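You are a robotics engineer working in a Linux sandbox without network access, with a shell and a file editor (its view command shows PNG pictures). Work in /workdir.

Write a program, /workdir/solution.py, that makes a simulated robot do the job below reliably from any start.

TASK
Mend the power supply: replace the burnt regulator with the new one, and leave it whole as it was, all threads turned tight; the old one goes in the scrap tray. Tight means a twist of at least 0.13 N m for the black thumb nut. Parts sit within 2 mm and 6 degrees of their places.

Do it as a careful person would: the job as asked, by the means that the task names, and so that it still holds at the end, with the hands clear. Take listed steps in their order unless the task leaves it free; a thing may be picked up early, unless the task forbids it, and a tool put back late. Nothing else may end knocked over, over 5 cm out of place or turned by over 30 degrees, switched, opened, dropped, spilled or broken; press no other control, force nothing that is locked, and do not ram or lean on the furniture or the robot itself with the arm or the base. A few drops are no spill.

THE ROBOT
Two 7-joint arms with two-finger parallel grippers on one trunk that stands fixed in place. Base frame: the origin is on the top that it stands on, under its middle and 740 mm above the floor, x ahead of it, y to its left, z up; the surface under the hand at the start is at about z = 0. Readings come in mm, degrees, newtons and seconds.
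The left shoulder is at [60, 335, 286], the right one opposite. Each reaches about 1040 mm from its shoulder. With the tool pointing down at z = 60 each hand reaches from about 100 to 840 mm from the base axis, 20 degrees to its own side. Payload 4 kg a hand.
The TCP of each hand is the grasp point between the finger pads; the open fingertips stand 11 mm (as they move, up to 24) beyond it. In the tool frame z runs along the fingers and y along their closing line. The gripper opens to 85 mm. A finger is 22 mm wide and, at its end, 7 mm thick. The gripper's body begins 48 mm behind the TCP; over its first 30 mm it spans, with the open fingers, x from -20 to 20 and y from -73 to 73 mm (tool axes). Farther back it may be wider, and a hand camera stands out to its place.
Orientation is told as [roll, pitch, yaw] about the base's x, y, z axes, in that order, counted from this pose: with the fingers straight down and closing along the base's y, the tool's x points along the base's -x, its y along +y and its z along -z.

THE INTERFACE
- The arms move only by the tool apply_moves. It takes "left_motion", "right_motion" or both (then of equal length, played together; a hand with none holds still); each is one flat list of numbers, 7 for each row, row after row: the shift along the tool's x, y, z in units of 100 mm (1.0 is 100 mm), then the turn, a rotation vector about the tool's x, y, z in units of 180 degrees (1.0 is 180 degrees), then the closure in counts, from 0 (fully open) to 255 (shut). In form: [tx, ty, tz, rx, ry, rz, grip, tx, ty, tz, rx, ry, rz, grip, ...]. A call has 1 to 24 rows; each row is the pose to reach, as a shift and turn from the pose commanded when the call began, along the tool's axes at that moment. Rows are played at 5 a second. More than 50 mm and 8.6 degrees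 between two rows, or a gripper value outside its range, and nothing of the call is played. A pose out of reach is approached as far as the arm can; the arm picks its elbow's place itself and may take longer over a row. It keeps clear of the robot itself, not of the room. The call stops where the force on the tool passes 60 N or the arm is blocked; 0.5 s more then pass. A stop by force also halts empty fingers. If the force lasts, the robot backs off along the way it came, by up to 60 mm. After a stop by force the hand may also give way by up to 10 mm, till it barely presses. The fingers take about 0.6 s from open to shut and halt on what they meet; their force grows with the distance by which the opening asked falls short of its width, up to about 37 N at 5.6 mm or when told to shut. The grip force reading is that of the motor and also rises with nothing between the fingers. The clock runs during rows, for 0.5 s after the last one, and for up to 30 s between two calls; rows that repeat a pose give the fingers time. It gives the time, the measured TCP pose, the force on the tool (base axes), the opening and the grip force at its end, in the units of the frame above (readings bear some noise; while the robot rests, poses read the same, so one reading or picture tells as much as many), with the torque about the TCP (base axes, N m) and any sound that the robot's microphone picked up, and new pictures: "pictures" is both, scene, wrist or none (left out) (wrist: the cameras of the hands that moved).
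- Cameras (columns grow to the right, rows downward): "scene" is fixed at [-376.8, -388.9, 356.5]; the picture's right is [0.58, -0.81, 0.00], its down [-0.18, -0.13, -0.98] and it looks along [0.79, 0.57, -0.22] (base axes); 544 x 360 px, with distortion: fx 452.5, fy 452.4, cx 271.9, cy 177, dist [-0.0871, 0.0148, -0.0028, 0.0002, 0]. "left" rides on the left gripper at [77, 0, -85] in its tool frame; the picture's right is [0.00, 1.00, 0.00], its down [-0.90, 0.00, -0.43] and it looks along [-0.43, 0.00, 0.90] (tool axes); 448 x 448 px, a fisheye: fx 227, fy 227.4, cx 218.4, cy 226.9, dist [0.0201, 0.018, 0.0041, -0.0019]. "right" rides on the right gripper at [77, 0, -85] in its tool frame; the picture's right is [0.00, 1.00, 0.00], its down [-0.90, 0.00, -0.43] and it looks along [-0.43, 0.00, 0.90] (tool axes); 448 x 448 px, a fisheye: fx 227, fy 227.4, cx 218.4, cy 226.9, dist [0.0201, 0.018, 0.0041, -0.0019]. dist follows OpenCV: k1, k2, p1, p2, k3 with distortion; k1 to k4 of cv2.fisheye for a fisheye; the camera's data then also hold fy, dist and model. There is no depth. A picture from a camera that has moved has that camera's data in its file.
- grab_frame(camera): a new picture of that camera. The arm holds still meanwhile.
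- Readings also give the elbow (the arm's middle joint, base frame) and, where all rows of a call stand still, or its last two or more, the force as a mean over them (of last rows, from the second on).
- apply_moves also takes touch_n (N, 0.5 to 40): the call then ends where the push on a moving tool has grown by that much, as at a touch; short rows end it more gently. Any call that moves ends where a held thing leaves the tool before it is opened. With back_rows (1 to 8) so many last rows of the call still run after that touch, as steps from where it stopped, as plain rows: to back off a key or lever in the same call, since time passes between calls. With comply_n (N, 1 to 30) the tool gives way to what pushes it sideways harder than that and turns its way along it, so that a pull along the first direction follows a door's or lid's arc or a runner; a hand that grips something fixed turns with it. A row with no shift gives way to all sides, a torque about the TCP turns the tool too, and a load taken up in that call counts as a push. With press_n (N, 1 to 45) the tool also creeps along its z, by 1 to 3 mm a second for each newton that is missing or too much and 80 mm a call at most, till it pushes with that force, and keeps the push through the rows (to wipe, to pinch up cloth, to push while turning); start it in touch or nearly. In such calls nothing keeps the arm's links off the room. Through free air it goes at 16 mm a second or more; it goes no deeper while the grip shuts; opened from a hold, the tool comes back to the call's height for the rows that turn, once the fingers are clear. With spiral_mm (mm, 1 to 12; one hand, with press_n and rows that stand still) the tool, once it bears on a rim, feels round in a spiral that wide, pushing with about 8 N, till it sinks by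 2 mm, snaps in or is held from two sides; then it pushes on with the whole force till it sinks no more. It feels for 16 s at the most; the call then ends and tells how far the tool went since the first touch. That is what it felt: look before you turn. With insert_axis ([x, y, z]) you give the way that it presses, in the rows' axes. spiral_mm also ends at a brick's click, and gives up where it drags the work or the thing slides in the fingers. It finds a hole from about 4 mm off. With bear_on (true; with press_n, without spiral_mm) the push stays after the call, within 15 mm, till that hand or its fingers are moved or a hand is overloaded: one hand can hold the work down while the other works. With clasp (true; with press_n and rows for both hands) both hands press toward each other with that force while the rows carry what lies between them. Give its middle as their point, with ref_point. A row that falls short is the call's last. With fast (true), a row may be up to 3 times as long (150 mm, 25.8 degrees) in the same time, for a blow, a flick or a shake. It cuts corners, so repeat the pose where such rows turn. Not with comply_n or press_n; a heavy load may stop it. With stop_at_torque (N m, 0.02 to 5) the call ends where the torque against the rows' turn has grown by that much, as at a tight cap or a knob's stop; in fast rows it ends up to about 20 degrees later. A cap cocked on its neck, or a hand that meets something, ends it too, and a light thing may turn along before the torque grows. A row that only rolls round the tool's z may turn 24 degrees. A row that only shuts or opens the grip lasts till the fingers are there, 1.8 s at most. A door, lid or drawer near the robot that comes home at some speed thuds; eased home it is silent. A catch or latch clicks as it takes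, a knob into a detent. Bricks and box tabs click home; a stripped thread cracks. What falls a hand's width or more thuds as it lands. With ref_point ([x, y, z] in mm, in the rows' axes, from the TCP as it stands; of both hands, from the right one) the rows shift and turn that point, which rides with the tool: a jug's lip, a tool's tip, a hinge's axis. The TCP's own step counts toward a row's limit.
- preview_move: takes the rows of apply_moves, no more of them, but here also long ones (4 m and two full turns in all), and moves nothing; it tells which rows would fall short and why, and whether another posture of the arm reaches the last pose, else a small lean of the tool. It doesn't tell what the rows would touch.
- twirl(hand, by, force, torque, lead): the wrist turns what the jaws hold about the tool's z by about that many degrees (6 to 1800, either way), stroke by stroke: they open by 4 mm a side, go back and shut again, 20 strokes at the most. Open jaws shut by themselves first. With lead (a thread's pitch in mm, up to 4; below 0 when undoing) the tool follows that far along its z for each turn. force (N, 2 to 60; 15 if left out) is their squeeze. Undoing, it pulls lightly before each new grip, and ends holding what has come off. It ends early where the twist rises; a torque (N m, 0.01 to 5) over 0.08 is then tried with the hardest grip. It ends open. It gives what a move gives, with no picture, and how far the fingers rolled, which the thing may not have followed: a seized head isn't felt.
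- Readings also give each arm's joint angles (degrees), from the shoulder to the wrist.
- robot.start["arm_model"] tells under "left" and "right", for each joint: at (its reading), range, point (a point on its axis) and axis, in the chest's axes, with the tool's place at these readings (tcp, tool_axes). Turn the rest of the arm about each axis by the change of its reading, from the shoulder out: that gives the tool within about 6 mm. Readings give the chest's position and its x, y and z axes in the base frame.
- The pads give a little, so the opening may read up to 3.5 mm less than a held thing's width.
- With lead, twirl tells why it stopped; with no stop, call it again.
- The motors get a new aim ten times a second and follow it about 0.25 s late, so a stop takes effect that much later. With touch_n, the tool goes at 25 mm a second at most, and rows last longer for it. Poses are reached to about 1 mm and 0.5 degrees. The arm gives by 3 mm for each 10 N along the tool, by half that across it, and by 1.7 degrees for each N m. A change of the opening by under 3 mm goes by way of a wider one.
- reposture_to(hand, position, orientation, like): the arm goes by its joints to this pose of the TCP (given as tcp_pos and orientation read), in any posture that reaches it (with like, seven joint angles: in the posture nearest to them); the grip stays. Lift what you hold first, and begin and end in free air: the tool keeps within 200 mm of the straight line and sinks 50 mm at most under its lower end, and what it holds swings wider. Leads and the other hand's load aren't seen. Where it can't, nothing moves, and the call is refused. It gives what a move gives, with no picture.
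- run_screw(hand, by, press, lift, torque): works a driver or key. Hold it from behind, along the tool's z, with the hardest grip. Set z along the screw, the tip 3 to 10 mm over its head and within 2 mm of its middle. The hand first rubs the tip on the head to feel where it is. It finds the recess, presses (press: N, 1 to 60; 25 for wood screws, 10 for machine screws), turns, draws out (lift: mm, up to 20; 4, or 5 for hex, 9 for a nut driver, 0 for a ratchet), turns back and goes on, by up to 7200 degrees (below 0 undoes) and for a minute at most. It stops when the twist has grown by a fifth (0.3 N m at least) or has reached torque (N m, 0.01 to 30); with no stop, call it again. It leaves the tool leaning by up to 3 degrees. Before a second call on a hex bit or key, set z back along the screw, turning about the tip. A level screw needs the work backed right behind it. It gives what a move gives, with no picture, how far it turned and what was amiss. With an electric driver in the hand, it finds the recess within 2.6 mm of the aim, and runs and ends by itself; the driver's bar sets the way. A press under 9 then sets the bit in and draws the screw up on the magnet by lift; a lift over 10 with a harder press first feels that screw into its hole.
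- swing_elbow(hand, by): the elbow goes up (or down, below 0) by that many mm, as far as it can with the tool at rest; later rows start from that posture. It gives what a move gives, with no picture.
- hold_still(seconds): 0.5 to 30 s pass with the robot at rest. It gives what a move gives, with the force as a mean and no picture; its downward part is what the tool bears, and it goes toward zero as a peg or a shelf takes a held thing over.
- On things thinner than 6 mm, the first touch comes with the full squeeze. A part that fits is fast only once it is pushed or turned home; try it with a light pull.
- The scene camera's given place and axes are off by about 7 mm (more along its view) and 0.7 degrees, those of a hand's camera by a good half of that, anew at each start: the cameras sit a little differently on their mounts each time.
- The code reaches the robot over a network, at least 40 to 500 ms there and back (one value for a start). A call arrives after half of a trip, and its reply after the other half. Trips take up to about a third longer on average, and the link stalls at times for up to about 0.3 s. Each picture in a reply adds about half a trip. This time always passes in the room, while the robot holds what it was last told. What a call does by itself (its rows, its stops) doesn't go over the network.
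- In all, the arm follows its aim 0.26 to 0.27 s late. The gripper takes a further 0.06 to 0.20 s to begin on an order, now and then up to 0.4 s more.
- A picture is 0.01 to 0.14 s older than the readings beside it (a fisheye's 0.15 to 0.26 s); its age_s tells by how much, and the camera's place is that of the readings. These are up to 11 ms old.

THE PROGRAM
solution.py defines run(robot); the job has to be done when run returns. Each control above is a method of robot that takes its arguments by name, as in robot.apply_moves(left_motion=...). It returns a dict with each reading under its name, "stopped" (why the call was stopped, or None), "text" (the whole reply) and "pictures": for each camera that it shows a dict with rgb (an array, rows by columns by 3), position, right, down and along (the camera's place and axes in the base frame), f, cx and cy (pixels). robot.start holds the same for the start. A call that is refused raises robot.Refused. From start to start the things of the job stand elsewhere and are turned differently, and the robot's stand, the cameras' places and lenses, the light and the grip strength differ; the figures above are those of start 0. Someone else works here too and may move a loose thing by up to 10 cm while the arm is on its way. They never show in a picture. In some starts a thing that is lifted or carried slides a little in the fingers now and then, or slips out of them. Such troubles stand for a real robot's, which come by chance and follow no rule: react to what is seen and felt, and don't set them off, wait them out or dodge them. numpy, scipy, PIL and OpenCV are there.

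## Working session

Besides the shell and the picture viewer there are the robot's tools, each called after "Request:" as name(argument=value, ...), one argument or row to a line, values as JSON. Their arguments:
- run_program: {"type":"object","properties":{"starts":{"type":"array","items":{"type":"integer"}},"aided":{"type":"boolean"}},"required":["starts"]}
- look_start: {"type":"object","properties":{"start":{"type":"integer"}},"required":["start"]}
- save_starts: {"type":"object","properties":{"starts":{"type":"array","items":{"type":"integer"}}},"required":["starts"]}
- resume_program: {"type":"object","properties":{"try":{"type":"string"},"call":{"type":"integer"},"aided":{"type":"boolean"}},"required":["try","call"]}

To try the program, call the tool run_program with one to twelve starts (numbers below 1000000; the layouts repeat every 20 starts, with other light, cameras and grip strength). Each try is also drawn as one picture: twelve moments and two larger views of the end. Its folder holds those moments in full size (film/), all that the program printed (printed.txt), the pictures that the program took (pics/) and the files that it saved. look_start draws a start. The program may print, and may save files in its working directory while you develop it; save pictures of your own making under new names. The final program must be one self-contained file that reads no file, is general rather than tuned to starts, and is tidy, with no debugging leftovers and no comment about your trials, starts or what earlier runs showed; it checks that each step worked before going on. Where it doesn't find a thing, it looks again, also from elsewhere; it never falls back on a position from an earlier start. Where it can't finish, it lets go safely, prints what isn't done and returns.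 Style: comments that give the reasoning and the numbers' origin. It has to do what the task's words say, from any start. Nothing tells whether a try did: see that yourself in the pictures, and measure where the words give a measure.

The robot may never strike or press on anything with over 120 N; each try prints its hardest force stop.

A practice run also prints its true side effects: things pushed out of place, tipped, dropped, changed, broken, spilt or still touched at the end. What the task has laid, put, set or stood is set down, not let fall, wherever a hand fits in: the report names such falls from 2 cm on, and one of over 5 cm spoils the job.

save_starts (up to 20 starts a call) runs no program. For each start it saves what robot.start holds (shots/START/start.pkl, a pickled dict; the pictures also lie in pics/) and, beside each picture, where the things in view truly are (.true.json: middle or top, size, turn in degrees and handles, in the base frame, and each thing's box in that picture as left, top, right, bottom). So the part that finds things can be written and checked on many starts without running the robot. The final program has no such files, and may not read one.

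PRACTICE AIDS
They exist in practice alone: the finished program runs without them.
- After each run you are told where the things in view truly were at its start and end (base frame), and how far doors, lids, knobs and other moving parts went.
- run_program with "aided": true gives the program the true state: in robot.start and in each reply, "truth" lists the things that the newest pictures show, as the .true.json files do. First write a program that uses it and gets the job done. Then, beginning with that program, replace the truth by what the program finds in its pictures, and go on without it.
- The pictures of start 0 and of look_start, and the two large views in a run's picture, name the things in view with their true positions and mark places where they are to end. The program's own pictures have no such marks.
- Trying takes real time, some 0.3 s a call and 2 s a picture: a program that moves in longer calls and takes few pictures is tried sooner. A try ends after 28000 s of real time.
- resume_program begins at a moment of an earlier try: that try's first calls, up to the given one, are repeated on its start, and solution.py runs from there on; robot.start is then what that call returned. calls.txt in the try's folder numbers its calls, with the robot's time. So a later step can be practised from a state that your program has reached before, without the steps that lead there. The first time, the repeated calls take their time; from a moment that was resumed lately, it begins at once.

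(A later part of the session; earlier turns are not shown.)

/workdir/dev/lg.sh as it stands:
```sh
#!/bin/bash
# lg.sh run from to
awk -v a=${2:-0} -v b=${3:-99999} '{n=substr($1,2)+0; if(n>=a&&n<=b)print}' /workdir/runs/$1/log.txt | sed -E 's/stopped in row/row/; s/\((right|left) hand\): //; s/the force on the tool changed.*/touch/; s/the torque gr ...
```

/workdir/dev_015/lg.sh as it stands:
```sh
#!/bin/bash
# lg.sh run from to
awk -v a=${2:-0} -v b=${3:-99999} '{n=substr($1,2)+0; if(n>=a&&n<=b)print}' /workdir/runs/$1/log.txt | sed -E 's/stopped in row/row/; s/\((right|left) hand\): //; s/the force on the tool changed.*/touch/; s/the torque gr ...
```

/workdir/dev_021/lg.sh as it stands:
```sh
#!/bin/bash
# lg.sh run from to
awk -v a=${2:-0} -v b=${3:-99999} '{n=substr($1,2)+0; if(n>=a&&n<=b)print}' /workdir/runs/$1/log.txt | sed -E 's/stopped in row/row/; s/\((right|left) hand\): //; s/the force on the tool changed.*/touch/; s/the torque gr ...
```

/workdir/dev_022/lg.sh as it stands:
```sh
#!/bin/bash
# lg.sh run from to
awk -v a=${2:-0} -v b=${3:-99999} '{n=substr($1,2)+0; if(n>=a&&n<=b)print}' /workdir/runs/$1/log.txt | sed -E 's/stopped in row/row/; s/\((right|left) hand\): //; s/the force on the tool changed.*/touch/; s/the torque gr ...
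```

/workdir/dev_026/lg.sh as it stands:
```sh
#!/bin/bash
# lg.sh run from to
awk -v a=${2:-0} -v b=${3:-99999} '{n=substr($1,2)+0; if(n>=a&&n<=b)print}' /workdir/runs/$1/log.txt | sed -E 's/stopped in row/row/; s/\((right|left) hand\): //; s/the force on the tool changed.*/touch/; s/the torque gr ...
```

Request:
run_program(
  starts=[122,124,128,129,132,133,134,135,136,137,138,139],
  aided=true,
)

```text
start 122: the program ran to its end; ended at 1408 s after 726 calls; force stops 0; side effects: supply fan is still touched; picture: runs/027_start122/film.png
truly, at the start (base frame, mm): power supply case middle [327.0, 224.0, 55.0], turned -47.0 degrees; regulator middle [281.0, -35.0, 7.0], turned -12.0 degrees; supply cover middle [332.0, 228.0, 84.0], turned -47.0 degrees; black thumb nut middle [296.0, 266.0, 109.0], turned -47.0 degrees; black thumb nut middle [367.0, 190.0, 109.0], turned -47.0 degrees; scrap tray top [384.0, -60.0, 4.0], turned -90.0 degrees; oscilloscope time knob middle [626.0, 589.0, 115.0], turned to 0.0 degrees (shut 0.0, open 270.0); oscilloscope scale knob middle [624.0, 631.0, 115.0], turned to 0.0 degrees (shut 0.0, open 270.0); oscilloscope level knob middle [625.0, 611.0, 72.0], turned to 0.0 degrees (shut 0.0, open 270.0); scrap tray middle [384.0, -60.0, 13.0], turned -90.0 degrees; oscilloscope middle [694.0, 720.0, 80.0], turned -87.0 degrees; power supply leaflet middle [647.0, 189.0, 133.0], turned -90.0 degrees
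truly, at the end (base frame, mm): power supply case middle [327.0, 223.0, 55.0], turned -46.0 degrees; heat sink middle [331.0, 227.0, 76.0], turned -46.0 degrees; cooling fan middle [299.0, -558.0, 309.0], turned 47.0 degrees; supply cover middle [217.0, 69.0, 36.0], turned 30.0 degrees; black thumb nut middle [157.0, 152.0, 6.0], turned 25.0 degrees; black thumb nut middle [420.0, 94.0, 6.0], turned -116.0 degrees; burnt regulator middle [386.0, -62.0, 11.0], turned -135.0 degrees; scrap tray top [384.0, -60.0, 4.0], turned -90.0 degrees; scrap tray middle [384.0, -60.0, 13.0], turned -90.0 degrees; tool box lid middle [663.0, -280.0, 167.0], turned to -0.0 degrees (shut 0.0, open 105.0); power supply leaflet middle [647.0, 189.0, 133.0], turned -90.0 degrees; tool box middle [664.0, -280.0, 62.0], turned -92.0 degrees
truly, parts that move: oscilloscope time knob turns from 0 (shut) to 270 (open) degrees: 0 at the start, 0 to 0 on the way, 0 at the end; oscilloscope scale knob turns from 0 (shut) to 270 (open) degrees: 0 at the start, 0 to 0 on the way, 0 at the end; oscilloscope level knob turns from 0 (shut) to 270 (open) degrees: 0 at the start, 0 to 0 on the way, 0 at the end; tool box lid turns from 0 (shut) to 105 (open) degrees: -0 at the start, -0 to -0 on the way, -0 at the end
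[390] Trying again: the fan has moved.
[396] Trying again: the fan was not where it was last seen.
[422] Trying again: the fan slipped out.
[544] Trying again: the hand's way is barred.
[725] Stopped: the fan is nowhere to be seen. Not done: fit the fan; fit the cover; screw the first nut tight; screw the second nut tight.

start 124: the program ran to its end; ended at 956 s after 427 calls; force stops 0; side effects: none; picture: runs/027_start124/film.png
truly, at the start (base frame, mm): power supply case middle [284.0, 233.0, 55.0], turned -114.0 degrees; regulator middle [194.0, -42.0, 7.0], turned 133.0 degrees; supply cover middle [290.0, 230.0, 84.0], turned -114.0 degrees; black thumb nut middle [311.0, 278.0, 109.0], turned -114.0 degrees; black thumb nut middle [269.0, 183.0, 109.0], turned -114.0 degrees; scrap tray top [352.0, 27.0, 4.0], turned -170.0 degrees; scrap tray middle [352.0, 27.0, 13.0], turned -170.0 degrees; power supply leaflet middle [577.0, 4.0, 133.0], turned -91.0 degrees; oscilloscope scale knob middle [674.0, 481.0, 115.0], turned to 0.0 degrees (shut 0.0, open 270.0); oscilloscope time knob middle [676.0, 439.0, 115.0], turned to 0.0 degrees (shut 0.0, open 270.0); oscilloscope level knob middle [675.0, 461.0, 72.0], turned to 0.0 degrees (shut 0.0, open 270.0); oscilloscope power button middle [669.0, 691.0, 19.0], slid to -0.0 (shut 0.0, open 2.0); oscilloscope middle [744.0, 570.0, 80.0], turned -87.0 degrees
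truly, at the end (base frame, mm): power supply case middle [285.0, 232.0, 55.0], turned -113.0 degrees; regulator middle [397.0, -150.0, 20.0], turned -6.0 degrees; heat sink middle [299.0, -123.0, 14.0], turned -150.0 degrees; cooling fan middle [372.0, 141.0, 8.0], turned 150.0 degrees; supply cover middle [216.0, 105.0, 36.0], turned 150.0 degrees; black thumb nut middle [134.0, 152.0, 6.0], turned 50.0 degrees; black thumb nut middle [191.0, 44.0, 6.0], turned -11.0 degrees; burnt regulator middle [352.0, 29.0, 11.0], turned -125.0 degrees; scrap tray top [352.0, 27.0, 4.0], turned -170.0 degrees; power supply leaflet middle [577.0, 4.0, 133.0], turned -91.0 degrees; scrap tray middle [352.0, 27.0, 13.0], turned -170.0 degrees; tool box lid middle [713.0, -430.0, 167.0], turned to -0.0 degrees (shut 0.0, open 105.0); oscilloscope scale knob middle [674.0, 481.0, 115.0], turned to 0.0 degrees (shut 0.0, open 270.0)
truly, parts that move: oscilloscope scale knob turns from 0 (shut) to 270 (open) degrees: 0 at the start, 0 to 0 on the way, 0 at the end; oscilloscope time knob turns from 0 (shut) to 270 (open) degrees: 0 at the start, 0 to 0 on the way, 0 at the end; oscilloscope level knob turns from 0 (shut) to 270 (open) degrees: 0 at the start, 0 to 0 on the way, 0 at the end; oscilloscope power button slides from 0 (shut) to 2 (open) mm: -0 at the start, -0 to -0 on the way, -0 at the end; tool box lid turns from 0 (shut) to 105 (open) degrees: -0 at the start, -0 to -0 on the way, -0 at the end
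[326] Trying again: the new regulator slipped out.
[390] Trying again: the new regulator needs another look.
[422] Stopped: there is no room on the bench for the new regulator. Not done: fit the new regulator; fit the heat sink; fit the fan; fit the cover; screw the first nut tight; screw the second nut tight.

start 128: the program ran to its end; ended at 878 s after 473 calls; force stops 0; side effects: none; picture: runs/027_start128/film.png
truly, at the start (base frame, mm): power supply case middle [389.0, 138.0, 55.0], turned -95.0 degrees; regulator middle [383.0, -17.0, 7.0], turned 103.0 degrees; supply cover middle [395.0, 137.0, 84.0], turned -95.0 degrees; black thumb nut middle [399.0, 189.0, 109.0], turned -95.0 degrees; black thumb nut middle [391.0, 86.0, 109.0], turned -95.0 degrees; scrap tray top [303.0, -171.0, 4.0], turned 164.0 degrees; oscilloscope time knob middle [676.0, 439.0, 115.0], turned to 0.0 degrees (shut 0.0, open 270.0); oscilloscope scale knob middle [674.0, 481.0, 115.0], turned to 0.0 degrees (shut 0.0, open 270.0); oscilloscope level knob middle [675.0, 461.0, 72.0], turned to 0.0 degrees (shut 0.0, open 270.0); power supply leaflet middle [683.0, 86.0, 133.0], turned -80.0 degrees; scrap tray middle [303.0, -171.0, 13.0], turned 164.0 degrees; sixth socket switch middle [856.0, 355.0, 337.0], turned to 7.0 degrees (shut -7.0, open 7.0); fifth socket switch middle [856.0, 385.0, 337.0], turned to -7.0 degrees (shut -7.0, open 7.0); oscilloscope middle [744.0, 570.0, 80.0], turned -87.0 degrees
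truly, at the end (base frame, mm): power supply case middle [388.0, 137.0, 55.0], turned -95.0 degrees; regulator middle [394.0, 137.0, 55.0], turned 86.0 degrees; heat sink middle [445.0, 272.0, 14.0], turned 24.0 degrees; cooling fan middle [276.0, -40.0, 8.0], turned -90.0 degrees; supply cover middle [240.0, 93.0, 36.0], turned -90.0 degrees; black thumb nut middle [481.0, -18.0, 6.0], turned -80.0 degrees; black thumb nut middle [396.0, 297.0, 6.0], turned 86.0 degrees; burnt regulator middle [303.0, -174.0, 11.0], turned -60.0 degrees; scrap tray top [303.0, -171.0, 4.0], turned 164.0 degrees; oscilloscope time knob middle [676.0, 439.0, 115.0], turned to 0.0 degrees (shut 0.0, open 270.0); oscilloscope scale knob middle [674.0, 481.0, 115.0], turned to 0.0 degrees (shut 0.0, open 270.0); power supply leaflet middle [683.0, 86.0, 133.0], turned -80.0 degrees; oscilloscope level knob middle [675.0, 461.0, 72.0], turned to 0.0 degrees (shut 0.0, open 270.0); sixth socket switch middle [856.0, 355.0, 337.0], turned to 7.0 degrees (shut -7.0, open 7.0); fifth socket switch middle [856.0, 385.0, 337.0], turned to -7.0 degrees (shut -7.0, open 7.0)
truly, parts that move: oscilloscope time knob turns from 0 (shut) to 270 (open) degrees: 0 at the start, 0 to 0 on the way, 0 at the end; oscilloscope scale knob turns from 0 (shut) to 270 (open) degrees: 0 at the start, 0 to 0 on the way, 0 at the end; oscilloscope level knob turns from 0 (shut) to 270 (open) degrees: 0 at the start, 0 to 0 on the way, 0 at the end; sixth socket switch turns from -7 (shut) to 7 (open) degrees: 7 at the start, 7 to 7 on the way, 7 at the end; fifth socket switch turns from -7 (shut) to 7 (open) degrees: -7 at the start, -7 to -7 on the way, -7 at the end; tool box lid turns from 0 (shut) to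 105 (open) degrees: -0 at the start, -0 to -0 on the way, -0 at the end
[292] Trying again: the burnt regulator slipped out.
[327] Trying again: the burnt regulator slipped out.
[419] Trying again: the heat sink slipped out.
[468] Stopped: there is no room on the bench for the heat sink. Not done: fit the heat sink; fit the fan; fit the cover; screw the first nut tight; screw the second nut tight.

start 129: the program ran to its end; ended at 986 s after 588 calls; force stops 0; side effects: none; picture: runs/027_start129/film.png
truly, at the start (base frame, mm): power supply case middle [304.0, -57.0, 55.0], turned 10.0 degrees; regulator middle [71.0, -80.0, 7.0], turned -17.0 degrees; supply cover middle [303.0, -51.0, 84.0], turned 10.0 degrees; black thumb nut middle [252.0, -61.0, 109.0], turned 10.0 degrees; black thumb nut middle [354.0, -42.0, 109.0], turned 10.0 degrees; scrap tray top [16.0, 160.0, 4.0], turned 90.0 degrees
truly, at the end (base frame, mm): power supply case middle [304.0, -57.0, 55.0], turned 10.0 degrees; supply cover middle [303.0, -51.0, 84.0], turned 10.0 degrees; black thumb nut middle [240.0, -209.0, 6.0], turned 36.0 degrees; black thumb nut middle [339.0, -145.0, 11.0], turned -23.0 degrees; burnt regulator middle [16.0, 160.0, 11.0], turned 45.0 degrees; scrap tray top [16.0, 160.0, 4.0], turned 90.0 degrees
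truly, parts that move: tool box lid turns from 0 (shut) to 105 (open) degrees: -0 at the start, -0 to -0 on the way, -0 at the end
[392] Trying again: the fan has moved.
[399] Trying again: the fan was not where it was last seen.
[415] Trying again: the fan slipped out.
[488] Trying again: the first nut slipped out.
[551] Stopped: there is no room on the bench for the first nut. Not done: screw the first nut tight; screw the second nut tight.

start 132: the program ran to its end; ended at 1040 s after 567 calls; force stops 0; side effects: none; picture: runs/027_start132/film.png
truly, at the start (base frame, mm): power supply case middle [266.0, -57.0, 55.0], turned -118.0 degrees; regulator middle [257.0, 184.0, 7.0], turned -124.0 degrees; supply cover middle [271.0, -60.0, 84.0], turned -118.0 degrees; black thumb nut middle [296.0, -14.0, 109.0], turned -118.0 degrees; black thumb nut middle [247.0, -106.0, 109.0], turned -118.0 degrees; scrap tray top [334.0, -260.0, 4.0], turned -90.0 degrees; tool box lid middle [613.0, -480.0, 167.0], turned to -0.0 degrees (shut 0.0, open 105.0); tool box middle [614.0, -480.0, 62.0], turned -92.0 degrees; power supply leaflet middle [561.0, 79.0, 133.0], turned -81.0 degrees; scrap tray middle [334.0, -260.0, 13.0], turned -90.0 degrees; sixth socket switch middle [756.0, 305.0, 337.0], turned to 7.0 degrees (shut -7.0, open 7.0); fifth socket switch middle [756.0, 335.0, 337.0], turned to -7.0 degrees (shut -7.0, open 7.0)
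truly, at the end (base frame, mm): power supply case middle [266.0, -58.0, 55.0], turned -119.0 degrees; heat sink middle [271.0, -61.0, 76.0], turned -118.0 degrees; cooling fan middle [139.0, -18.0, 8.0], turned -95.0 degrees; supply cover middle [396.0, -99.0, 36.0], turned 60.0 degrees; black thumb nut middle [335.0, 79.0, 6.0], turned -62.0 degrees; black thumb nut middle [191.0, 68.0, 6.0], turned 30.0 degrees; burnt regulator middle [333.0, -259.0, 11.0], turned -180.0 degrees; scrap tray top [334.0, -260.0, 4.0], turned -90.0 degrees; tool box lid middle [613.0, -480.0, 167.0], turned to -0.0 degrees (shut 0.0, open 105.0); scrap tray middle [334.0, -260.0, 13.0], turned -90.0 degrees; tool box middle [614.0, -480.0, 62.0], turned -92.0 degrees
truly, parts that move: tool box lid turns from 0 (shut) to 105 (open) degrees: -0 at the start, -0 to -0 on the way, -0 at the end; sixth socket switch turns from -7 (shut) to 7 (open) degrees: 7 at the start, 7 to 7 on the way, 7 at the end; fifth socket switch turns from -7 (shut) to 7 (open) degrees: -7 at the start, -7 to -7 on the way, -7 at the end; oscilloscope scale knob turns from 0 (shut) to 270 (open) degrees: 0 at the start, 0 to 0 on the way, 0 at the end; oscilloscope time knob turns from 0 (shut) to 270 (open) degrees: 0 at the start, 0 to 0 on the way, 0 at the end; oscilloscope level knob turns from 0 (shut) to 270 (open) degrees: 0 at the start, 0 to 0 on the way, 0 at the end; oscilloscope power button slides from 0 (shut) to 2 (open) mm: -0 at the start, -0 to -0 on the way, -0 at the end
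[270] Trying again: the heat sink slipped out.
[369] Trying again: the fingers missed.
[374] Trying again: the hand fell short of its goal.
[401] Trying again: the heat sink needs another look.
[462] Trying again: the fan has moved.
[468] Trying again: the fan was not where it was last seen.
[485] Trying again: the fan slipped out.
[562] Stopped: there is no room on the bench for the fan. Not done: fit the fan; fit the cover; screw the first nut tight; screw the second nut tight.

start 133: the program ran to its end; ended at 1900 s after 921 calls; force stops 0; side effects: none; picture: runs/027_start133/film.png
truly, at the start (base frame, mm): power supply case middle [264.0, 208.0, 55.0], turned -86.0 degrees; regulator middle [444.0, 25.0, 7.0], turned -70.0 degrees; supply cover middle [270.0, 209.0, 84.0], turned -86.0 degrees; black thumb nut middle [266.0, 261.0, 109.0], turned -86.0 degrees; black thumb nut middle [274.0, 157.0, 109.0], turned -86.0 degrees; scrap tray top [413.0, 159.0, 4.0], turned -86.0 degrees; oscilloscope time knob middle [676.0, 589.0, 115.0], turned to 0.0 degrees (shut 0.0, open 270.0); scrap tray middle [413.0, 159.0, 13.0], turned -86.0 degrees; oscilloscope scale knob middle [674.0, 631.0, 115.0], turned to 0.0 degrees (shut 0.0, open 270.0); oscilloscope level knob middle [675.0, 611.0, 72.0], turned to 0.0 degrees (shut 0.0, open 270.0); power supply leaflet middle [660.0, 159.0, 133.0], turned -90.0 degrees; sixth socket switch middle [856.0, 505.0, 337.0], turned to 7.0 degrees (shut -7.0, open 7.0)
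truly, at the end (base frame, mm): power supply case middle [265.0, 208.0, 55.0], turned -85.0 degrees; regulator middle [272.0, 208.0, 55.0], turned 95.0 degrees; supply cover middle [272.0, 209.0, 84.0], turned -85.0 degrees; black thumb nut middle [267.0, 260.0, 109.0], turned 53.0 degrees; black thumb nut middle [276.0, 157.0, 109.0], turned -62.0 degrees; burnt regulator middle [410.0, 160.0, 11.0], turned -132.0 degrees; scrap tray top [413.0, 159.0, 4.0], turned -86.0 degrees; scrap tray middle [413.0, 159.0, 13.0], turned -86.0 degrees; power supply leaflet middle [660.0, 159.0, 133.0], turned -90.0 degrees; oscilloscope time knob middle [676.0, 589.0, 115.0], turned to 0.0 degrees (shut 0.0, open 270.0); oscilloscope scale knob middle [674.0, 631.0, 115.0], turned to 0.0 degrees (shut 0.0, open 270.0)
truly, parts that move: oscilloscope time knob turns from 0 (shut) to 270 (open) degrees: 0 at the start, 0 to 0 on the way, 0 at the end; oscilloscope scale knob turns from 0 (shut) to 270 (open) degrees: 0 at the start, 0 to 0 on the way, 0 at the end; oscilloscope level knob turns from 0 (shut) to 270 (open) degrees: 0 at the start, 0 to 0 on the way, 0 at the end; sixth socket switch turns from -7 (shut) to 7 (open) degrees: 7 at the start, 7 to 7 on the way, 7 at the end; tool box lid turns from 0 (shut) to 105 (open) degrees: -0 at the start, -0 to -0 on the way, -0 at the end
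[437] Trying again: the cover slipped out.
[482] Trying again: the hand's way is barred.
[506] Trying again: the hand's way is barred.
[530] Trying again: the hand's way is barred.
[554] Trying again: the hand's way is barred.
[584] Trying again: the fingers missed.
[619] Trying again: the hand's way is barred.
[621] Trying again: the hand's way is barred.
[631] Trying again: the cover needs another look.
[690] Trying again: the first nut was not where it was last seen.
[709] Trying again: the first nut slipped out.
[920] Done: the new regulator is in, the supply is closed, and the burnt one is in the scrap tray.

start 134: the program ran to its end; ended at 1145 s after 709 calls; force stops 0; side effects: none; picture: runs/027_start134/film.png
truly, at the start (base frame, mm): power supply case middle [245.0, -73.0, 55.0], turned -107.0 degrees; regulator middle [112.0, -34.0, 7.0], turned -154.0 degrees; supply cover middle [250.0, -75.0, 84.0], turned -107.0 degrees; black thumb nut middle [265.0, -25.0, 109.0], turned -107.0 degrees; black thumb nut middle [236.0, -125.0, 109.0], turned -107.0 degrees; scrap tray top [384.0, -260.0, 4.0], turned -90.0 degrees; tool box lid middle [663.0, -480.0, 167.0], turned to -0.0 degrees (shut 0.0, open 105.0); power supply leaflet middle [600.0, 69.0, 133.0], turned -109.0 degrees; tool box middle [664.0, -480.0, 62.0], turned -92.0 degrees; scrap tray middle [384.0, -260.0, 13.0], turned -90.0 degrees
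truly, at the end (base frame, mm): power supply case middle [246.0, -72.0, 55.0], turned -107.0 degrees; supply cover middle [252.0, -73.0, 84.0], turned -107.0 degrees; black thumb nut middle [267.0, -24.0, 109.0], turned 21.0 degrees; black thumb nut middle [237.0, -123.0, 109.0], turned -54.0 degrees; burnt regulator middle [381.0, -260.0, 11.0], turned -180.0 degrees; scrap tray top [384.0, -260.0, 4.0], turned -90.0 degrees; scrap tray middle [384.0, -260.0, 13.0], turned -90.0 degrees; tool box lid middle [663.0, -480.0, 167.0], turned to -0.0 degrees (shut 0.0, open 105.0)
truly, parts that move: tool box lid turns from 0 (shut) to 105 (open) degrees: -0 at the start, -0 to -0 on the way, -0 at the end; oscilloscope scale knob turns from 0 (shut) to 270 (open) degrees: 0 at the start, 0 to 0 on the way, 0 at the end; oscilloscope time knob turns from 0 (shut) to 270 (open) degrees: 0 at the start, 0 to 0 on the way, 0 at the end; oscilloscope level knob turns from 0 (shut) to 270 (open) degrees: 0 at the start, 0 to 0 on the way, 0 at the end
[414] Trying again: the cover slipped out.
[607] Trying again: the second nut slipped out.
[708] Done: the new regulator is in, the supply is closed, and the burnt one is in the scrap tray.

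start 135: the program ran to its end; ended at 1276 s after 705 calls; force stops 0; side effects: none; picture: runs/027_start135/film.png
truly, at the start (base frame, mm): power supply case middle [384.0, 237.0, 55.0], turned -110.0 degrees; regulator middle [311.0, 10.0, 7.0], turned -171.0 degrees; supply cover middle [389.0, 235.0, 84.0], turned -110.0 degrees; black thumb nut middle [407.0, 284.0, 109.0], turned -110.0 degrees; black thumb nut middle [372.0, 186.0, 109.0], turned -110.0 degrees; scrap tray top [384.0, -110.0, 4.0], turned -90.0 degrees; oscilloscope time knob middle [626.0, 539.0, 115.0], turned to 0.0 degrees (shut 0.0, open 270.0); oscilloscope scale knob middle [624.0, 581.0, 115.0], turned to 0.0 degrees (shut 0.0, open 270.0); oscilloscope level knob middle [625.0, 561.0, 72.0], turned to 0.0 degrees (shut 0.0, open 270.0); scrap tray middle [384.0, -110.0, 13.0], turned -90.0 degrees; power supply leaflet middle [657.0, 145.0, 133.0], turned -93.0 degrees; oscilloscope middle [694.0, 670.0, 80.0], turned -87.0 degrees
truly, at the end (base frame, mm): power supply case middle [382.0, 237.0, 55.0], turned -110.0 degrees; supply cover middle [388.0, 235.0, 84.0], turned -110.0 degrees; black thumb nut middle [406.0, 284.0, 109.0], turned 47.0 degrees; black thumb nut middle [370.0, 186.0, 109.0], turned 35.0 degrees; burnt regulator middle [379.0, -98.0, 11.0], turned -180.0 degrees; scrap tray top [384.0, -110.0, 4.0], turned -90.0 degrees; power supply leaflet middle [657.0, 145.0, 133.0], turned -93.0 degrees; scrap tray middle [384.0, -110.0, 13.0], turned -90.0 degrees
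truly, parts that move: oscilloscope time knob turns from 0 (shut) to 270 (open) degrees: 0 at the start, 0 to 0 on the way, 0 at the end; oscilloscope scale knob turns from 0 (shut) to 270 (open) degrees: 0 at the start, 0 to 0 on the way, 0 at the end; oscilloscope level knob turns from 0 (shut) to 270 (open) degrees: 0 at the start, 0 to 0 on the way, 0 at the end; tool box lid turns from 0 (shut) to 105 (open) degrees: -0 at the start, -0 to -0 on the way, -0 at the end; oscilloscope power button slides from 0 (shut) to 2 (open) mm: -0 at the start, -0 to -0 on the way, -0 at the end
[353] Trying again: the heat sink slipped out.
[426] Trying again: the fan slipped out.
[492] Trying again: the cover slipped out.
[704] Done: the new regulator is in, the supply is closed, and the burnt one is in the scrap tray.

start 136: the program ran to its end; ended at 1360 s after 699 calls; force stops 0; side effects: none; picture: runs/027_start136/film.png
truly, at the start (base frame, mm): power supply case middle [320.0, 191.0, 55.0], turned -79.0 degrees; regulator middle [119.0, 54.0, 7.0], turned -97.0 degrees; supply cover middle [326.0, 193.0, 84.0], turned -79.0 degrees; black thumb nut middle [316.0, 244.0, 109.0], turned -79.0 degrees; black thumb nut middle [336.0, 142.0, 109.0], turned -79.0 degrees; scrap tray top [384.0, -110.0, 4.0], turned -90.0 degrees; oscilloscope time knob middle [626.0, 539.0, 115.0], turned to 0.0 degrees (shut 0.0, open 270.0); oscilloscope scale knob middle [624.0, 581.0, 115.0], turned to 0.0 degrees (shut 0.0, open 270.0); oscilloscope level knob middle [625.0, 561.0, 72.0], turned to 0.0 degrees (shut 0.0, open 270.0); fifth socket switch middle [806.0, 485.0, 337.0], turned to -7.0 degrees (shut -7.0, open 7.0); oscilloscope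 middle [694.0, 670.0, 80.0], turned -87.0 degrees; sixth socket switch middle [806.0, 455.0, 337.0], turned to 7.0 degrees (shut -7.0, open 7.0); scrap tray middle [384.0, -110.0, 13.0], turned -90.0 degrees; oscilloscope power button middle [619.0, 791.0, 19.0], slid to -0.0 (shut 0.0, open 2.0); power supply leaflet middle [651.0, 160.0, 133.0], turned -90.0 degrees
truly, at the end (base frame, mm): power supply case middle [320.0, 191.0, 55.0], turned -79.0 degrees; regulator middle [326.0, 192.0, 55.0], turned 101.0 degrees; supply cover middle [326.0, 192.0, 84.0], turned -79.0 degrees; black thumb nut middle [315.0, 243.0, 109.0], turned 75.0 degrees; black thumb nut middle [336.0, 141.0, 109.0], turned 45.0 degrees; burnt regulator middle [386.0, -109.0, 11.0], turned -134.0 degrees; scrap tray top [384.0, -110.0, 4.0], turned -90.0 degrees; power supply leaflet middle [651.0, 160.0, 133.0], turned -90.0 degrees; scrap tray middle [384.0, -110.0, 13.0], turned -90.0 degrees; oscilloscope scale knob middle [624.0, 581.0, 115.0], turned to 0.0 degrees (shut 0.0, open 270.0); oscilloscope time knob middle [626.0, 539.0, 115.0], turned to 0.0 degrees (shut 0.0, open 270.0); oscilloscope level knob middle [625.0, 561.0, 72.0], turned to 0.0 degrees (shut 0.0, open 270.0)
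truly, parts that move: oscilloscope time knob turns from 0 (shut) to 270 (open) degrees: 0 at the start, 0 to 0 on the way, 0 at the end; oscilloscope scale knob turns from 0 (shut) to 270 (open) degrees: 0 at the start, 0 to 0 on the way, 0 at the end; oscilloscope level knob turns from 0 (shut) to 270 (open) degrees: 0 at the start, 0 to 0 on the way, 0 at the end; fifth socket switch turns from -7 (shut) to 7 (open) degrees: -7 at the start, -7 to -7 on the way, -7 at the end; sixth socket switch turns from -7 (shut) to 7 (open) degrees: 7 at the start, 7 to 7 on the way, 7 at the end; oscilloscope power button slides from 0 (shut) to 2 (open) mm: -0 at the start, -0 to -0 on the way, -0 at the end; tool box lid turns from 0 (shut) to 105 (open) degrees: -0 at the start, -0 to -0 on the way, -0 at the end
[357] Trying again: the heat sink slipped out.
[579] Trying again: the second nut slipped out.
[698] Done: the new regulator is in, the supply is closed, and the burnt one is in the scrap tray.

start 137: the program ran to its end; ended at 1161 s after 644 calls; force stops 0; side effects: none; picture: runs/027_start137/film.png
truly, at the start (base frame, mm): power supply case middle [230.0, 174.0, 55.0], turned -162.0 degrees; regulator middle [400.0, 36.0, 7.0], turned -35.0 degrees; supply cover middle [232.0, 168.0, 84.0], turned -162.0 degrees; black thumb nut middle [282.0, 184.0, 109.0], turned -162.0 degrees; black thumb nut middle [183.0, 152.0, 109.0], turned -162.0 degrees; scrap tray top [434.0, -160.0, 4.0], turned -90.0 degrees; oscilloscope scale knob middle [674.0, 531.0, 115.0], turned to 0.0 degrees (shut 0.0, open 270.0); oscilloscope time knob middle [676.0, 489.0, 115.0], turned to 0.0 degrees (shut 0.0, open 270.0); oscilloscope level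 knob middle [675.0, 511.0, 72.0], turned to 0.0 degrees (shut 0.0, open 270.0); oscilloscope middle [744.0, 620.0, 80.0], turned -87.0 degrees; power supply leaflet middle [574.0, 172.0, 133.0], turned -86.0 degrees; oscilloscope power button middle [669.0, 741.0, 19.0], slid to -0.0 (shut 0.0, open 2.0); scrap tray middle [434.0, -160.0, 13.0], turned -90.0 degrees; fifth socket switch middle [856.0, 435.0, 337.0], turned to -7.0 degrees (shut -7.0, open 7.0); sixth socket switch middle [856.0, 405.0, 337.0], turned to 7.0 degrees (shut -7.0, open 7.0)
truly, at the end (base frame, mm): power supply case middle [230.0, 173.0, 55.0], turned -161.0 degrees; regulator middle [232.0, 167.0, 55.0], turned 18.0 degrees; heat sink middle [232.0, 168.0, 76.0], turned -162.0 degrees; cooling fan middle [233.0, 169.0, 91.0], turned -162.0 degrees; supply cover middle [374.0, 31.0, 36.0], turned 30.0 degrees; black thumb nut middle [281.0, 21.0, 6.0], turned 95.0 degrees; black thumb nut middle [241.0, -26.0, 6.0], turned -158.0 degrees; burnt regulator middle [433.0, -161.0, 11.0], turned -135.0 degrees; scrap tray top [434.0, -160.0, 4.0], turned -90.0 degrees; scrap tray middle [434.0, -160.0, 13.0], turned -90.0 degrees; power supply leaflet middle [574.0, 172.0, 133.0], turned -86.0 degrees
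truly, parts that move: oscilloscope scale knob turns from 0 (shut) to 270 (open) degrees: 0 at the start, 0 to 0 on the way, 0 at the end; oscilloscope time knob turns from 0 (shut) to 270 (open) degrees: 0 at the start, 0 to 0 on the way, 0 at the end; oscilloscope level knob turns from 0 (shut) to 270 (open) degrees: 0 at the start, 0 to 0 on the way, 0 at the end; oscilloscope power button slides from 0 (shut) to 2 (open) mm: -0 at the start, -0 to -0 on the way, -0 at the end; fifth socket switch turns from -7 (shut) to 7 (open) degrees: -7 at the start, -7 to -7 on the way, -7 at the end; sixth socket switch turns from -7 (shut) to 7 (open) degrees: 7 at the start, 7 to 7 on the way, 7 at the end; tool box lid turns from 0 (shut) to 105 (open) degrees: -0 at the start, -0 to -0 on the way, -0 at the end
[364] Trying again: the heat sink slipped out.
[409] Trying again: the heat sink needs another look.
[544] Trying again: the cover slipped out.
[639] Stopped: there is no room on the bench for the cover. Not done: fit the cover; screw the first nut tight; screw the second nut tight.

start 138: the program ran to its end; ended at 1049 s after 660 calls; force stops 0; side effects: none; picture: runs/027_start138/film.png
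truly, at the start (base frame, mm): power supply case middle [216.0, 98.0, 55.0], turned -125.0 degrees; regulator middle [117.0, -113.0, 7.0], turned -24.0 degrees; supply cover middle [221.0, 95.0, 84.0], turned -125.0 degrees; black thumb nut middle [251.0, 137.0, 109.0], turned -125.0 degrees; black thumb nut middle [191.0, 52.0, 109.0], turned -125.0 degrees; scrap tray top [267.0, -104.0, 4.0], turned -90.0 degrees; power supply leaflet middle [565.0, 135.0, 133.0], turned -100.0 degrees; oscilloscope time knob middle [576.0, 489.0, 115.0], turned to 0.0 degrees (shut 0.0, open 270.0); scrap tray middle [267.0, -104.0, 13.0], turned -90.0 degrees; oscilloscope scale knob middle [574.0, 531.0, 115.0], turned to 0.0 degrees (shut 0.0, open 270.0); oscilloscope level knob middle [575.0, 511.0, 72.0], turned to 0.0 degrees (shut 0.0, open 270.0)
truly, at the end (base frame, mm): power supply case middle [215.0, 99.0, 55.0], turned -125.0 degrees; supply cover middle [220.0, 95.0, 84.0], turned -125.0 degrees; black thumb nut middle [250.0, 138.0, 109.0], turned 67.0 degrees; black thumb nut middle [191.0, 53.0, 109.0], turned 42.0 degrees; burnt regulator middle [269.0, -104.0, 11.0], turned -46.0 degrees; scrap tray top [267.0, -104.0, 4.0], turned -90.0 degrees; scrap tray middle [267.0, -104.0, 13.0], turned -90.0 degrees; tool box lid middle [613.0, -380.0, 167.0], turned to -0.0 degrees (shut 0.0, open 105.0); power supply leaflet middle [565.0, 135.0, 133.0], turned -100.0 degrees
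truly, parts that move: oscilloscope time knob turns from 0 (shut) to 270 (open) degrees: 0 at the start, 0 to 0 on the way, 0 at the end; oscilloscope scale knob turns from 0 (shut) to 270 (open) degrees: 0 at the start, 0 to 0 on the way, 0 at the end; oscilloscope level knob turns from 0 (shut) to 270 (open) degrees: 0 at the start, 0 to 0 on the way, 0 at the end; tool box lid turns from 0 (shut) to 105 (open) degrees: -0 at the start, -0 to -0 on the way, -0 at the end
[383] Trying again: the fan slipped out.
[417] Trying again: the cover slipped out.
[659] Done: the new regulator is in, the supply is closed, and the burnt one is in the scrap tray.

start 139: the program ran to its end; ended at 1116 s after 632 calls; force stops 0; side effects: none; picture: runs/027_start139/film.png
truly, at the start (base frame, mm): power supply case middle [275.0, 260.0, 55.0], turned -141.0 degrees; regulator middle [416.0, 75.0, 7.0], turned -11.0 degrees; supply cover middle [279.0, 255.0, 84.0], turned -141.0 degrees; black thumb nut middle [320.0, 288.0, 109.0], turned -141.0 degrees; black thumb nut middle [239.0, 223.0, 109.0], turned -141.0 degrees; scrap tray top [265.0, -79.0, 4.0], turned -79.0 degrees; power supply leaflet middle [591.0, 241.0, 133.0], turned -89.0 degrees; oscilloscope time knob middle [676.0, 539.0, 115.0], turned to 0.0 degrees (shut 0.0, open 270.0); scrap tray middle [265.0, -79.0, 13.0], turned -79.0 degrees; oscilloscope scale knob middle [674.0, 581.0, 115.0], turned to 0.0 degrees (shut 0.0, open 270.0); oscilloscope level knob middle [675.0, 561.0, 72.0], turned to 0.0 degrees (shut 0.0, open 270.0); sixth socket switch middle [856.0, 455.0, 337.0], turned to 7.0 degrees (shut -7.0, open 7.0)
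truly, at the end (base frame, mm): power supply case middle [276.0, 260.0, 55.0], turned -141.0 degrees; regulator middle [280.0, 256.0, 55.0], turned 39.0 degrees; supply cover middle [280.0, 255.0, 84.0], turned -141.0 degrees; black thumb nut middle [320.0, 288.0, 109.0], turned -48.0 degrees; black thumb nut middle [239.0, 223.0, 109.0], turned -95.0 degrees; burnt regulator middle [267.0, -81.0, 11.0], turned -124.0 degrees; scrap tray top [265.0, -79.0, 4.0], turned -79.0 degrees; power supply leaflet middle [591.0, 241.0, 133.0], turned -89.0 degrees; scrap tray middle [265.0, -79.0, 13.0], turned -79.0 degrees; oscilloscope scale knob middle [674.0, 581.0, 115.0], turned to 0.0 degrees (shut 0.0, open 270.0); oscilloscope time knob middle [676.0, 539.0, 115.0], turned to 0.0 degrees (shut 0.0, open 270.0)
truly, parts that move: oscilloscope time knob turns from 0 (shut) to 270 (open) degrees: 0 at the start, 0 to 0 on the way, 0 at the end; oscilloscope scale knob turns from 0 (shut) to 270 (open) degrees: 0 at the start, 0 to 0 on the way, 0 at the end; oscilloscope level knob turns from 0 (shut) to 270 (open) degrees: 0 at the start, 0 to 0 on the way, 0 at the end; sixth socket switch turns from -7 (shut) to 7 (open) degrees: 7 at the start, 7 to 7 on the way, 7 at the end; tool box lid turns from 0 (shut) to 105 (open) degrees: -0 at the start, -0 to -0 on the way, -0 at the end
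[353] Trying again: the heat sink slipped out.
[387] Trying again: the fan slipped out.
[631] Done: the new regulator is in, the supply is closed, and the burnt one is in the scrap tray.
```

```bash
cd /workdir/dev; for s in 124 128 129 132 137; do echo == $s; ./lg.sh 027_start$s | grep -E "DROPPED|hunt|note|grip|hold|PRINT|REPOSTURE|free_spot|REFUSED|preview" | tail -12; done
```

```text
== 124
[370 807]   REPOSTURE [139.8, -268.5, 693.3] [41.5, 13.9, 0.4, 114.9, -39.7, 47.3, -83.9] None
[376 817]  hold new regulator right 265.3 44.2 80.3 110.8 150.0 turn -131 held [-10.    0.   18.8] gap 35.9 F [0.1, 0.5, 0.3]
[380 820]  free_spot 396.0 -141.0 20.0 90.0 90.0
[382 831]   REPOSTURE [243.0, -76.4, 565.7] [55.4, 47.8, 2.2, 74.9, 31.4, 108.0, -147.6] None
[390 848] PRINT Trying again: the new regulator needs another look.
[392 853]   REPOSTURE [220.3, -112.8, 608.0] [54.9, 40.2, 0.8, 62.5, -0.4, 77.6, -120.5] None
[412 880]  hunt new regulator 4 0.96 n208 [ 396.4 -150.    20. ] t90 TRUE [396.0, -149.0, 20.0] t90 y36.0
[412 880]  note new regulator askew 396.2 -143.0 20.0 -88.9 90.0
[413 880]  grip new regulator right w36 plain False rest 0 tool 396.6 -163.5 37.4 91.1 150.0 z-of-x -0.50 z-of-y 0.00
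[415 922]   REPOSTURE [154.4, -332.9, 696.3] [3.3, 13.1, 2.1, 116.3, -37.7, 56.7, -67.3] None
[421 935]  hold new regulator right 396.6 -163.3 38.9 91.2 150.1 turn -116 held [-8.2 -0.  26.5] gap 35.8 F [-0.6, 0.2, 1.4]
[422 938] PRINT Stopped: there is no room on the bench for the new regulator. Not done: fit the new regulator; fit the heat sink; fit the fan; fit the cover; screw the first nut tight; screw the secon
== 128
[373 673]  grip new regulator left w36 plain True rest 0 tool 384.6 -17.4 29.7 103.5 180.0 z-of-x 0.00 z-of-y 0.00
[384 690]  hold new regulator left 384.0 -18.3 30.4 104.0 179.8 turn -29 held [-1.4  0.  30.4] gap 36.0 F [-0.5, 0.4, 1.6]
[404 712]  grip heat sink left w50 plain True rest 0 tool 467.7 368.0 23.8 -149.9 180.0 z-of-x 0.00 z-of-y 0.00
[414 730]  hold heat sink left 467.4 367.9 24.3 -149.7 179.8 turn 26 held [ 0.6  0.  24.3] gap 49.9 F [-1.0, -0.9, 0.9]
[419 739] DROPPED heat sink rows 24 431.8 220.4 135.0 132.3 0.0
[419 739] PRINT Trying again: the heat sink slipped out.
[439 759]  hunt heat sink 4 0.94 n338 [444.9 270.5  15.3] t169 TRUE [445.0, 271.0, 14.0] t169 y24.0
[460 814]  hunt heat sink 4 0.94 n329 [445.3 270.8  15.3] t168 TRUE [445.0, 271.0, 14.0] t169 y24.0
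[460 814]  note heat sink askew 444.4 268.0 29.0 -154.1 167.9
[461 814]  grip heat sink left w50 plain False rest 180 tool 450.5 270.3 32.8 -154.1 167.9 z-of-x 0.14 z-of-y -0.15
[467 859]  hold heat sink left 451.0 270.8 33.1 -154.2 168.0 turn 35 held [-7.7  0.   3. ] gap 49.9 F [0.6, 0.5, -0.6]
[468 862] PRINT Stopped: there is no room on the bench for the heat sink. Not done: fit the heat sink; fit the fan; fit the cover; screw the first nut tight; screw the second nut tight.
== 129
[436 771]  hunt fan 4 0.76 n540 [302.2 -51.   90. ] t0 TRUE [302.0, -51.0, 91.0] t0 y10.0
[437 771]  grip cover left w12 plain True rest 0 tool 252.8 102.3 81.8 90.0 180.0 z-of-x 0.00 z-of-y 0.00
[447 818]  hold cover left 253.0 102.5 82.3 90.0 179.9 turn -40 held [ 0.2  0.  82.3] gap 12.1 F [0.0, -0.5, -0.4]
[471 848]  grip first nut left w22 plain True rest 0 tool 323.4 -196.1 26.5 149.8 180.0 z-of-x 0.00 z-of-y 0.00
[486 871]  hold first nut left 323.1 -196.6 26.0 149.9 179.5 turn 34 held [-0.1 -0.  26. ] gap 21.8 F [0.3, 0.2, 0.5]
[488 875] DROPPED first nut rows 6 323.2 -196.3 79.0 90.1 0.1
[488 875] PRINT Trying again: the first nut slipped out.
[509 901]  hunt first nut 4 0.71 n108 [ 339.  -144.7   11.5] t90 TRUE [240.0, -209.0, 6.0] t0 y36.0 | [340.0, -145.0, 11.0] t90 y-24.0
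[509 901]  note first nut askew 336.7 -150.2 11.5 67.4 90.0
[510 901]  grip first nut left w22 plain False rest 90 tool 339.7 -142.8 27.5 67.4 180.0 z-of-x 0.00 z-of-y -0.00
[518 950]  hold first nut left 339.5 -143.2 27.5 67.5 179.9 turn -53 held [ 7.6  0.  16. ] gap 21.5 F [0.6, 0.0, 0.4]
[551 953] PRINT Stopped: there is no room on the bench for the first nut. Not done: screw the first nut tight; screw the second nut tight.
== 132
[469 825]  grip fan right w50 plain True rest 0 tool 106.3 92.6 23.8 -55.4 180.0 z-of-x 0.00 z-of-y 0.00
[480 842]  hold fan right 105.8 92.4 24.2 -55.4 179.9 turn 41 held [ 0.2  0.  24.2] gap 50.1 F [-0.2, 0.0, -0.2]
[485 850] DROPPED fan rows 20 229.2 -22.9 135.3 76.8 0.0
[485 850] PRINT Trying again: the fan slipped out.
[505 872]  hunt fan 4 0.91 n517 [140.5 -18.    7.5] t180 TRUE [141.0, -18.0, 8.0] t180 y-95.0
[514 919]   REPOSTURE [78.7, -276.4, 701.2] [75.4, 7.5, -0.1, 114.0, 0.2, 58.5, -119.9] None
[528 934]  hunt fan 4 0.85 n500 [140.2 -18.2   7.5] t180 TRUE [141.0, -18.0, 8.0] t180 y-95.0
[528 934]  note fan askew 140.2 -18.2 15.0 175.1 180.0
[532 974]  grip fan left w50 plain False rest 90 tool 138.9 -33.0 24.7 85.1 150.0 z-of-x -0.50 z-of-y 0.00
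[555 1010]   REPOSTURE [103.9, 99.4, 635.4] [81.1, 34.3, -2.6, 81.3, 7.2, 93.7, 9.9] None
[561 1022]  hold fan left 138.7 -32.7 24.8 85.1 150.1 turn -17 held [-7.8  0.  15.8] gap 50.1 F [-0.2, -0.2, 1.2]
[562 1025] PRINT Stopped: there is no room on the bench for the fan. Not done: fit the fan; fit the cover; screw the first nut tight; screw the second nut tight.
== 137
[539 901]  hold cover left 408.6 165.0 82.2 0.6 179.7 turn -153 held [ 0.8  0.  82.2] gap 11.8 F [-0.3, 0.2, 0.9]
[544 910] DROPPED cover rows 28 350.0 140.0 135.7 -160.4 0.1
[544 910] PRINT Trying again: the cover slipped out.
[564 930]  hunt cover 4 0.65 n753 [372.7  30.8  36. ] t180 TRUE [372.0, 31.0, 36.0] t180 y30.0
[585 984]  hunt cover 4 0.54 n688 [372.6  30.4  36. ] t180 TRUE [372.0, 31.0, 36.0] t180 y30.0
[606 1038]  hunt cover 4 0.60 n726 [372.7  30.2  36. ] t180 TRUE [372.0, 31.0, 36.0] t180 y30.0
[627 1091]  hunt cover 4 0.59 n688 [372.7  30.4  36. ] t180 TRUE [372.0, 31.0, 36.0] t180 y30.0
[627 1091]  note cover askew 372.7 30.4 72.0 -150.3 180.0
[628 1091]  grip cover left w76 plain False rest 90 tool 323.3 2.2 65.2 29.7 150.0 z-of-x -0.50 z-of-y 0.00
[630 1131]   REPOSTURE [120.0, 176.9, 669.5] [71.0, 23.1, -1.4, 100.9, 32.6, 66.9, 61.7] None
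[638 1143]  hold cover left 322.3 2.8 65.5 29.9 149.9 turn -98 held [-53.    0.   23.2] gap 76.4 F [-0.1, 0.1, 0.1]
[639 1146] PRINT Stopped: there is no room on the bench for the cover. Not done: fit the cover; screw the first nut tight; screw the second nut tight.
```

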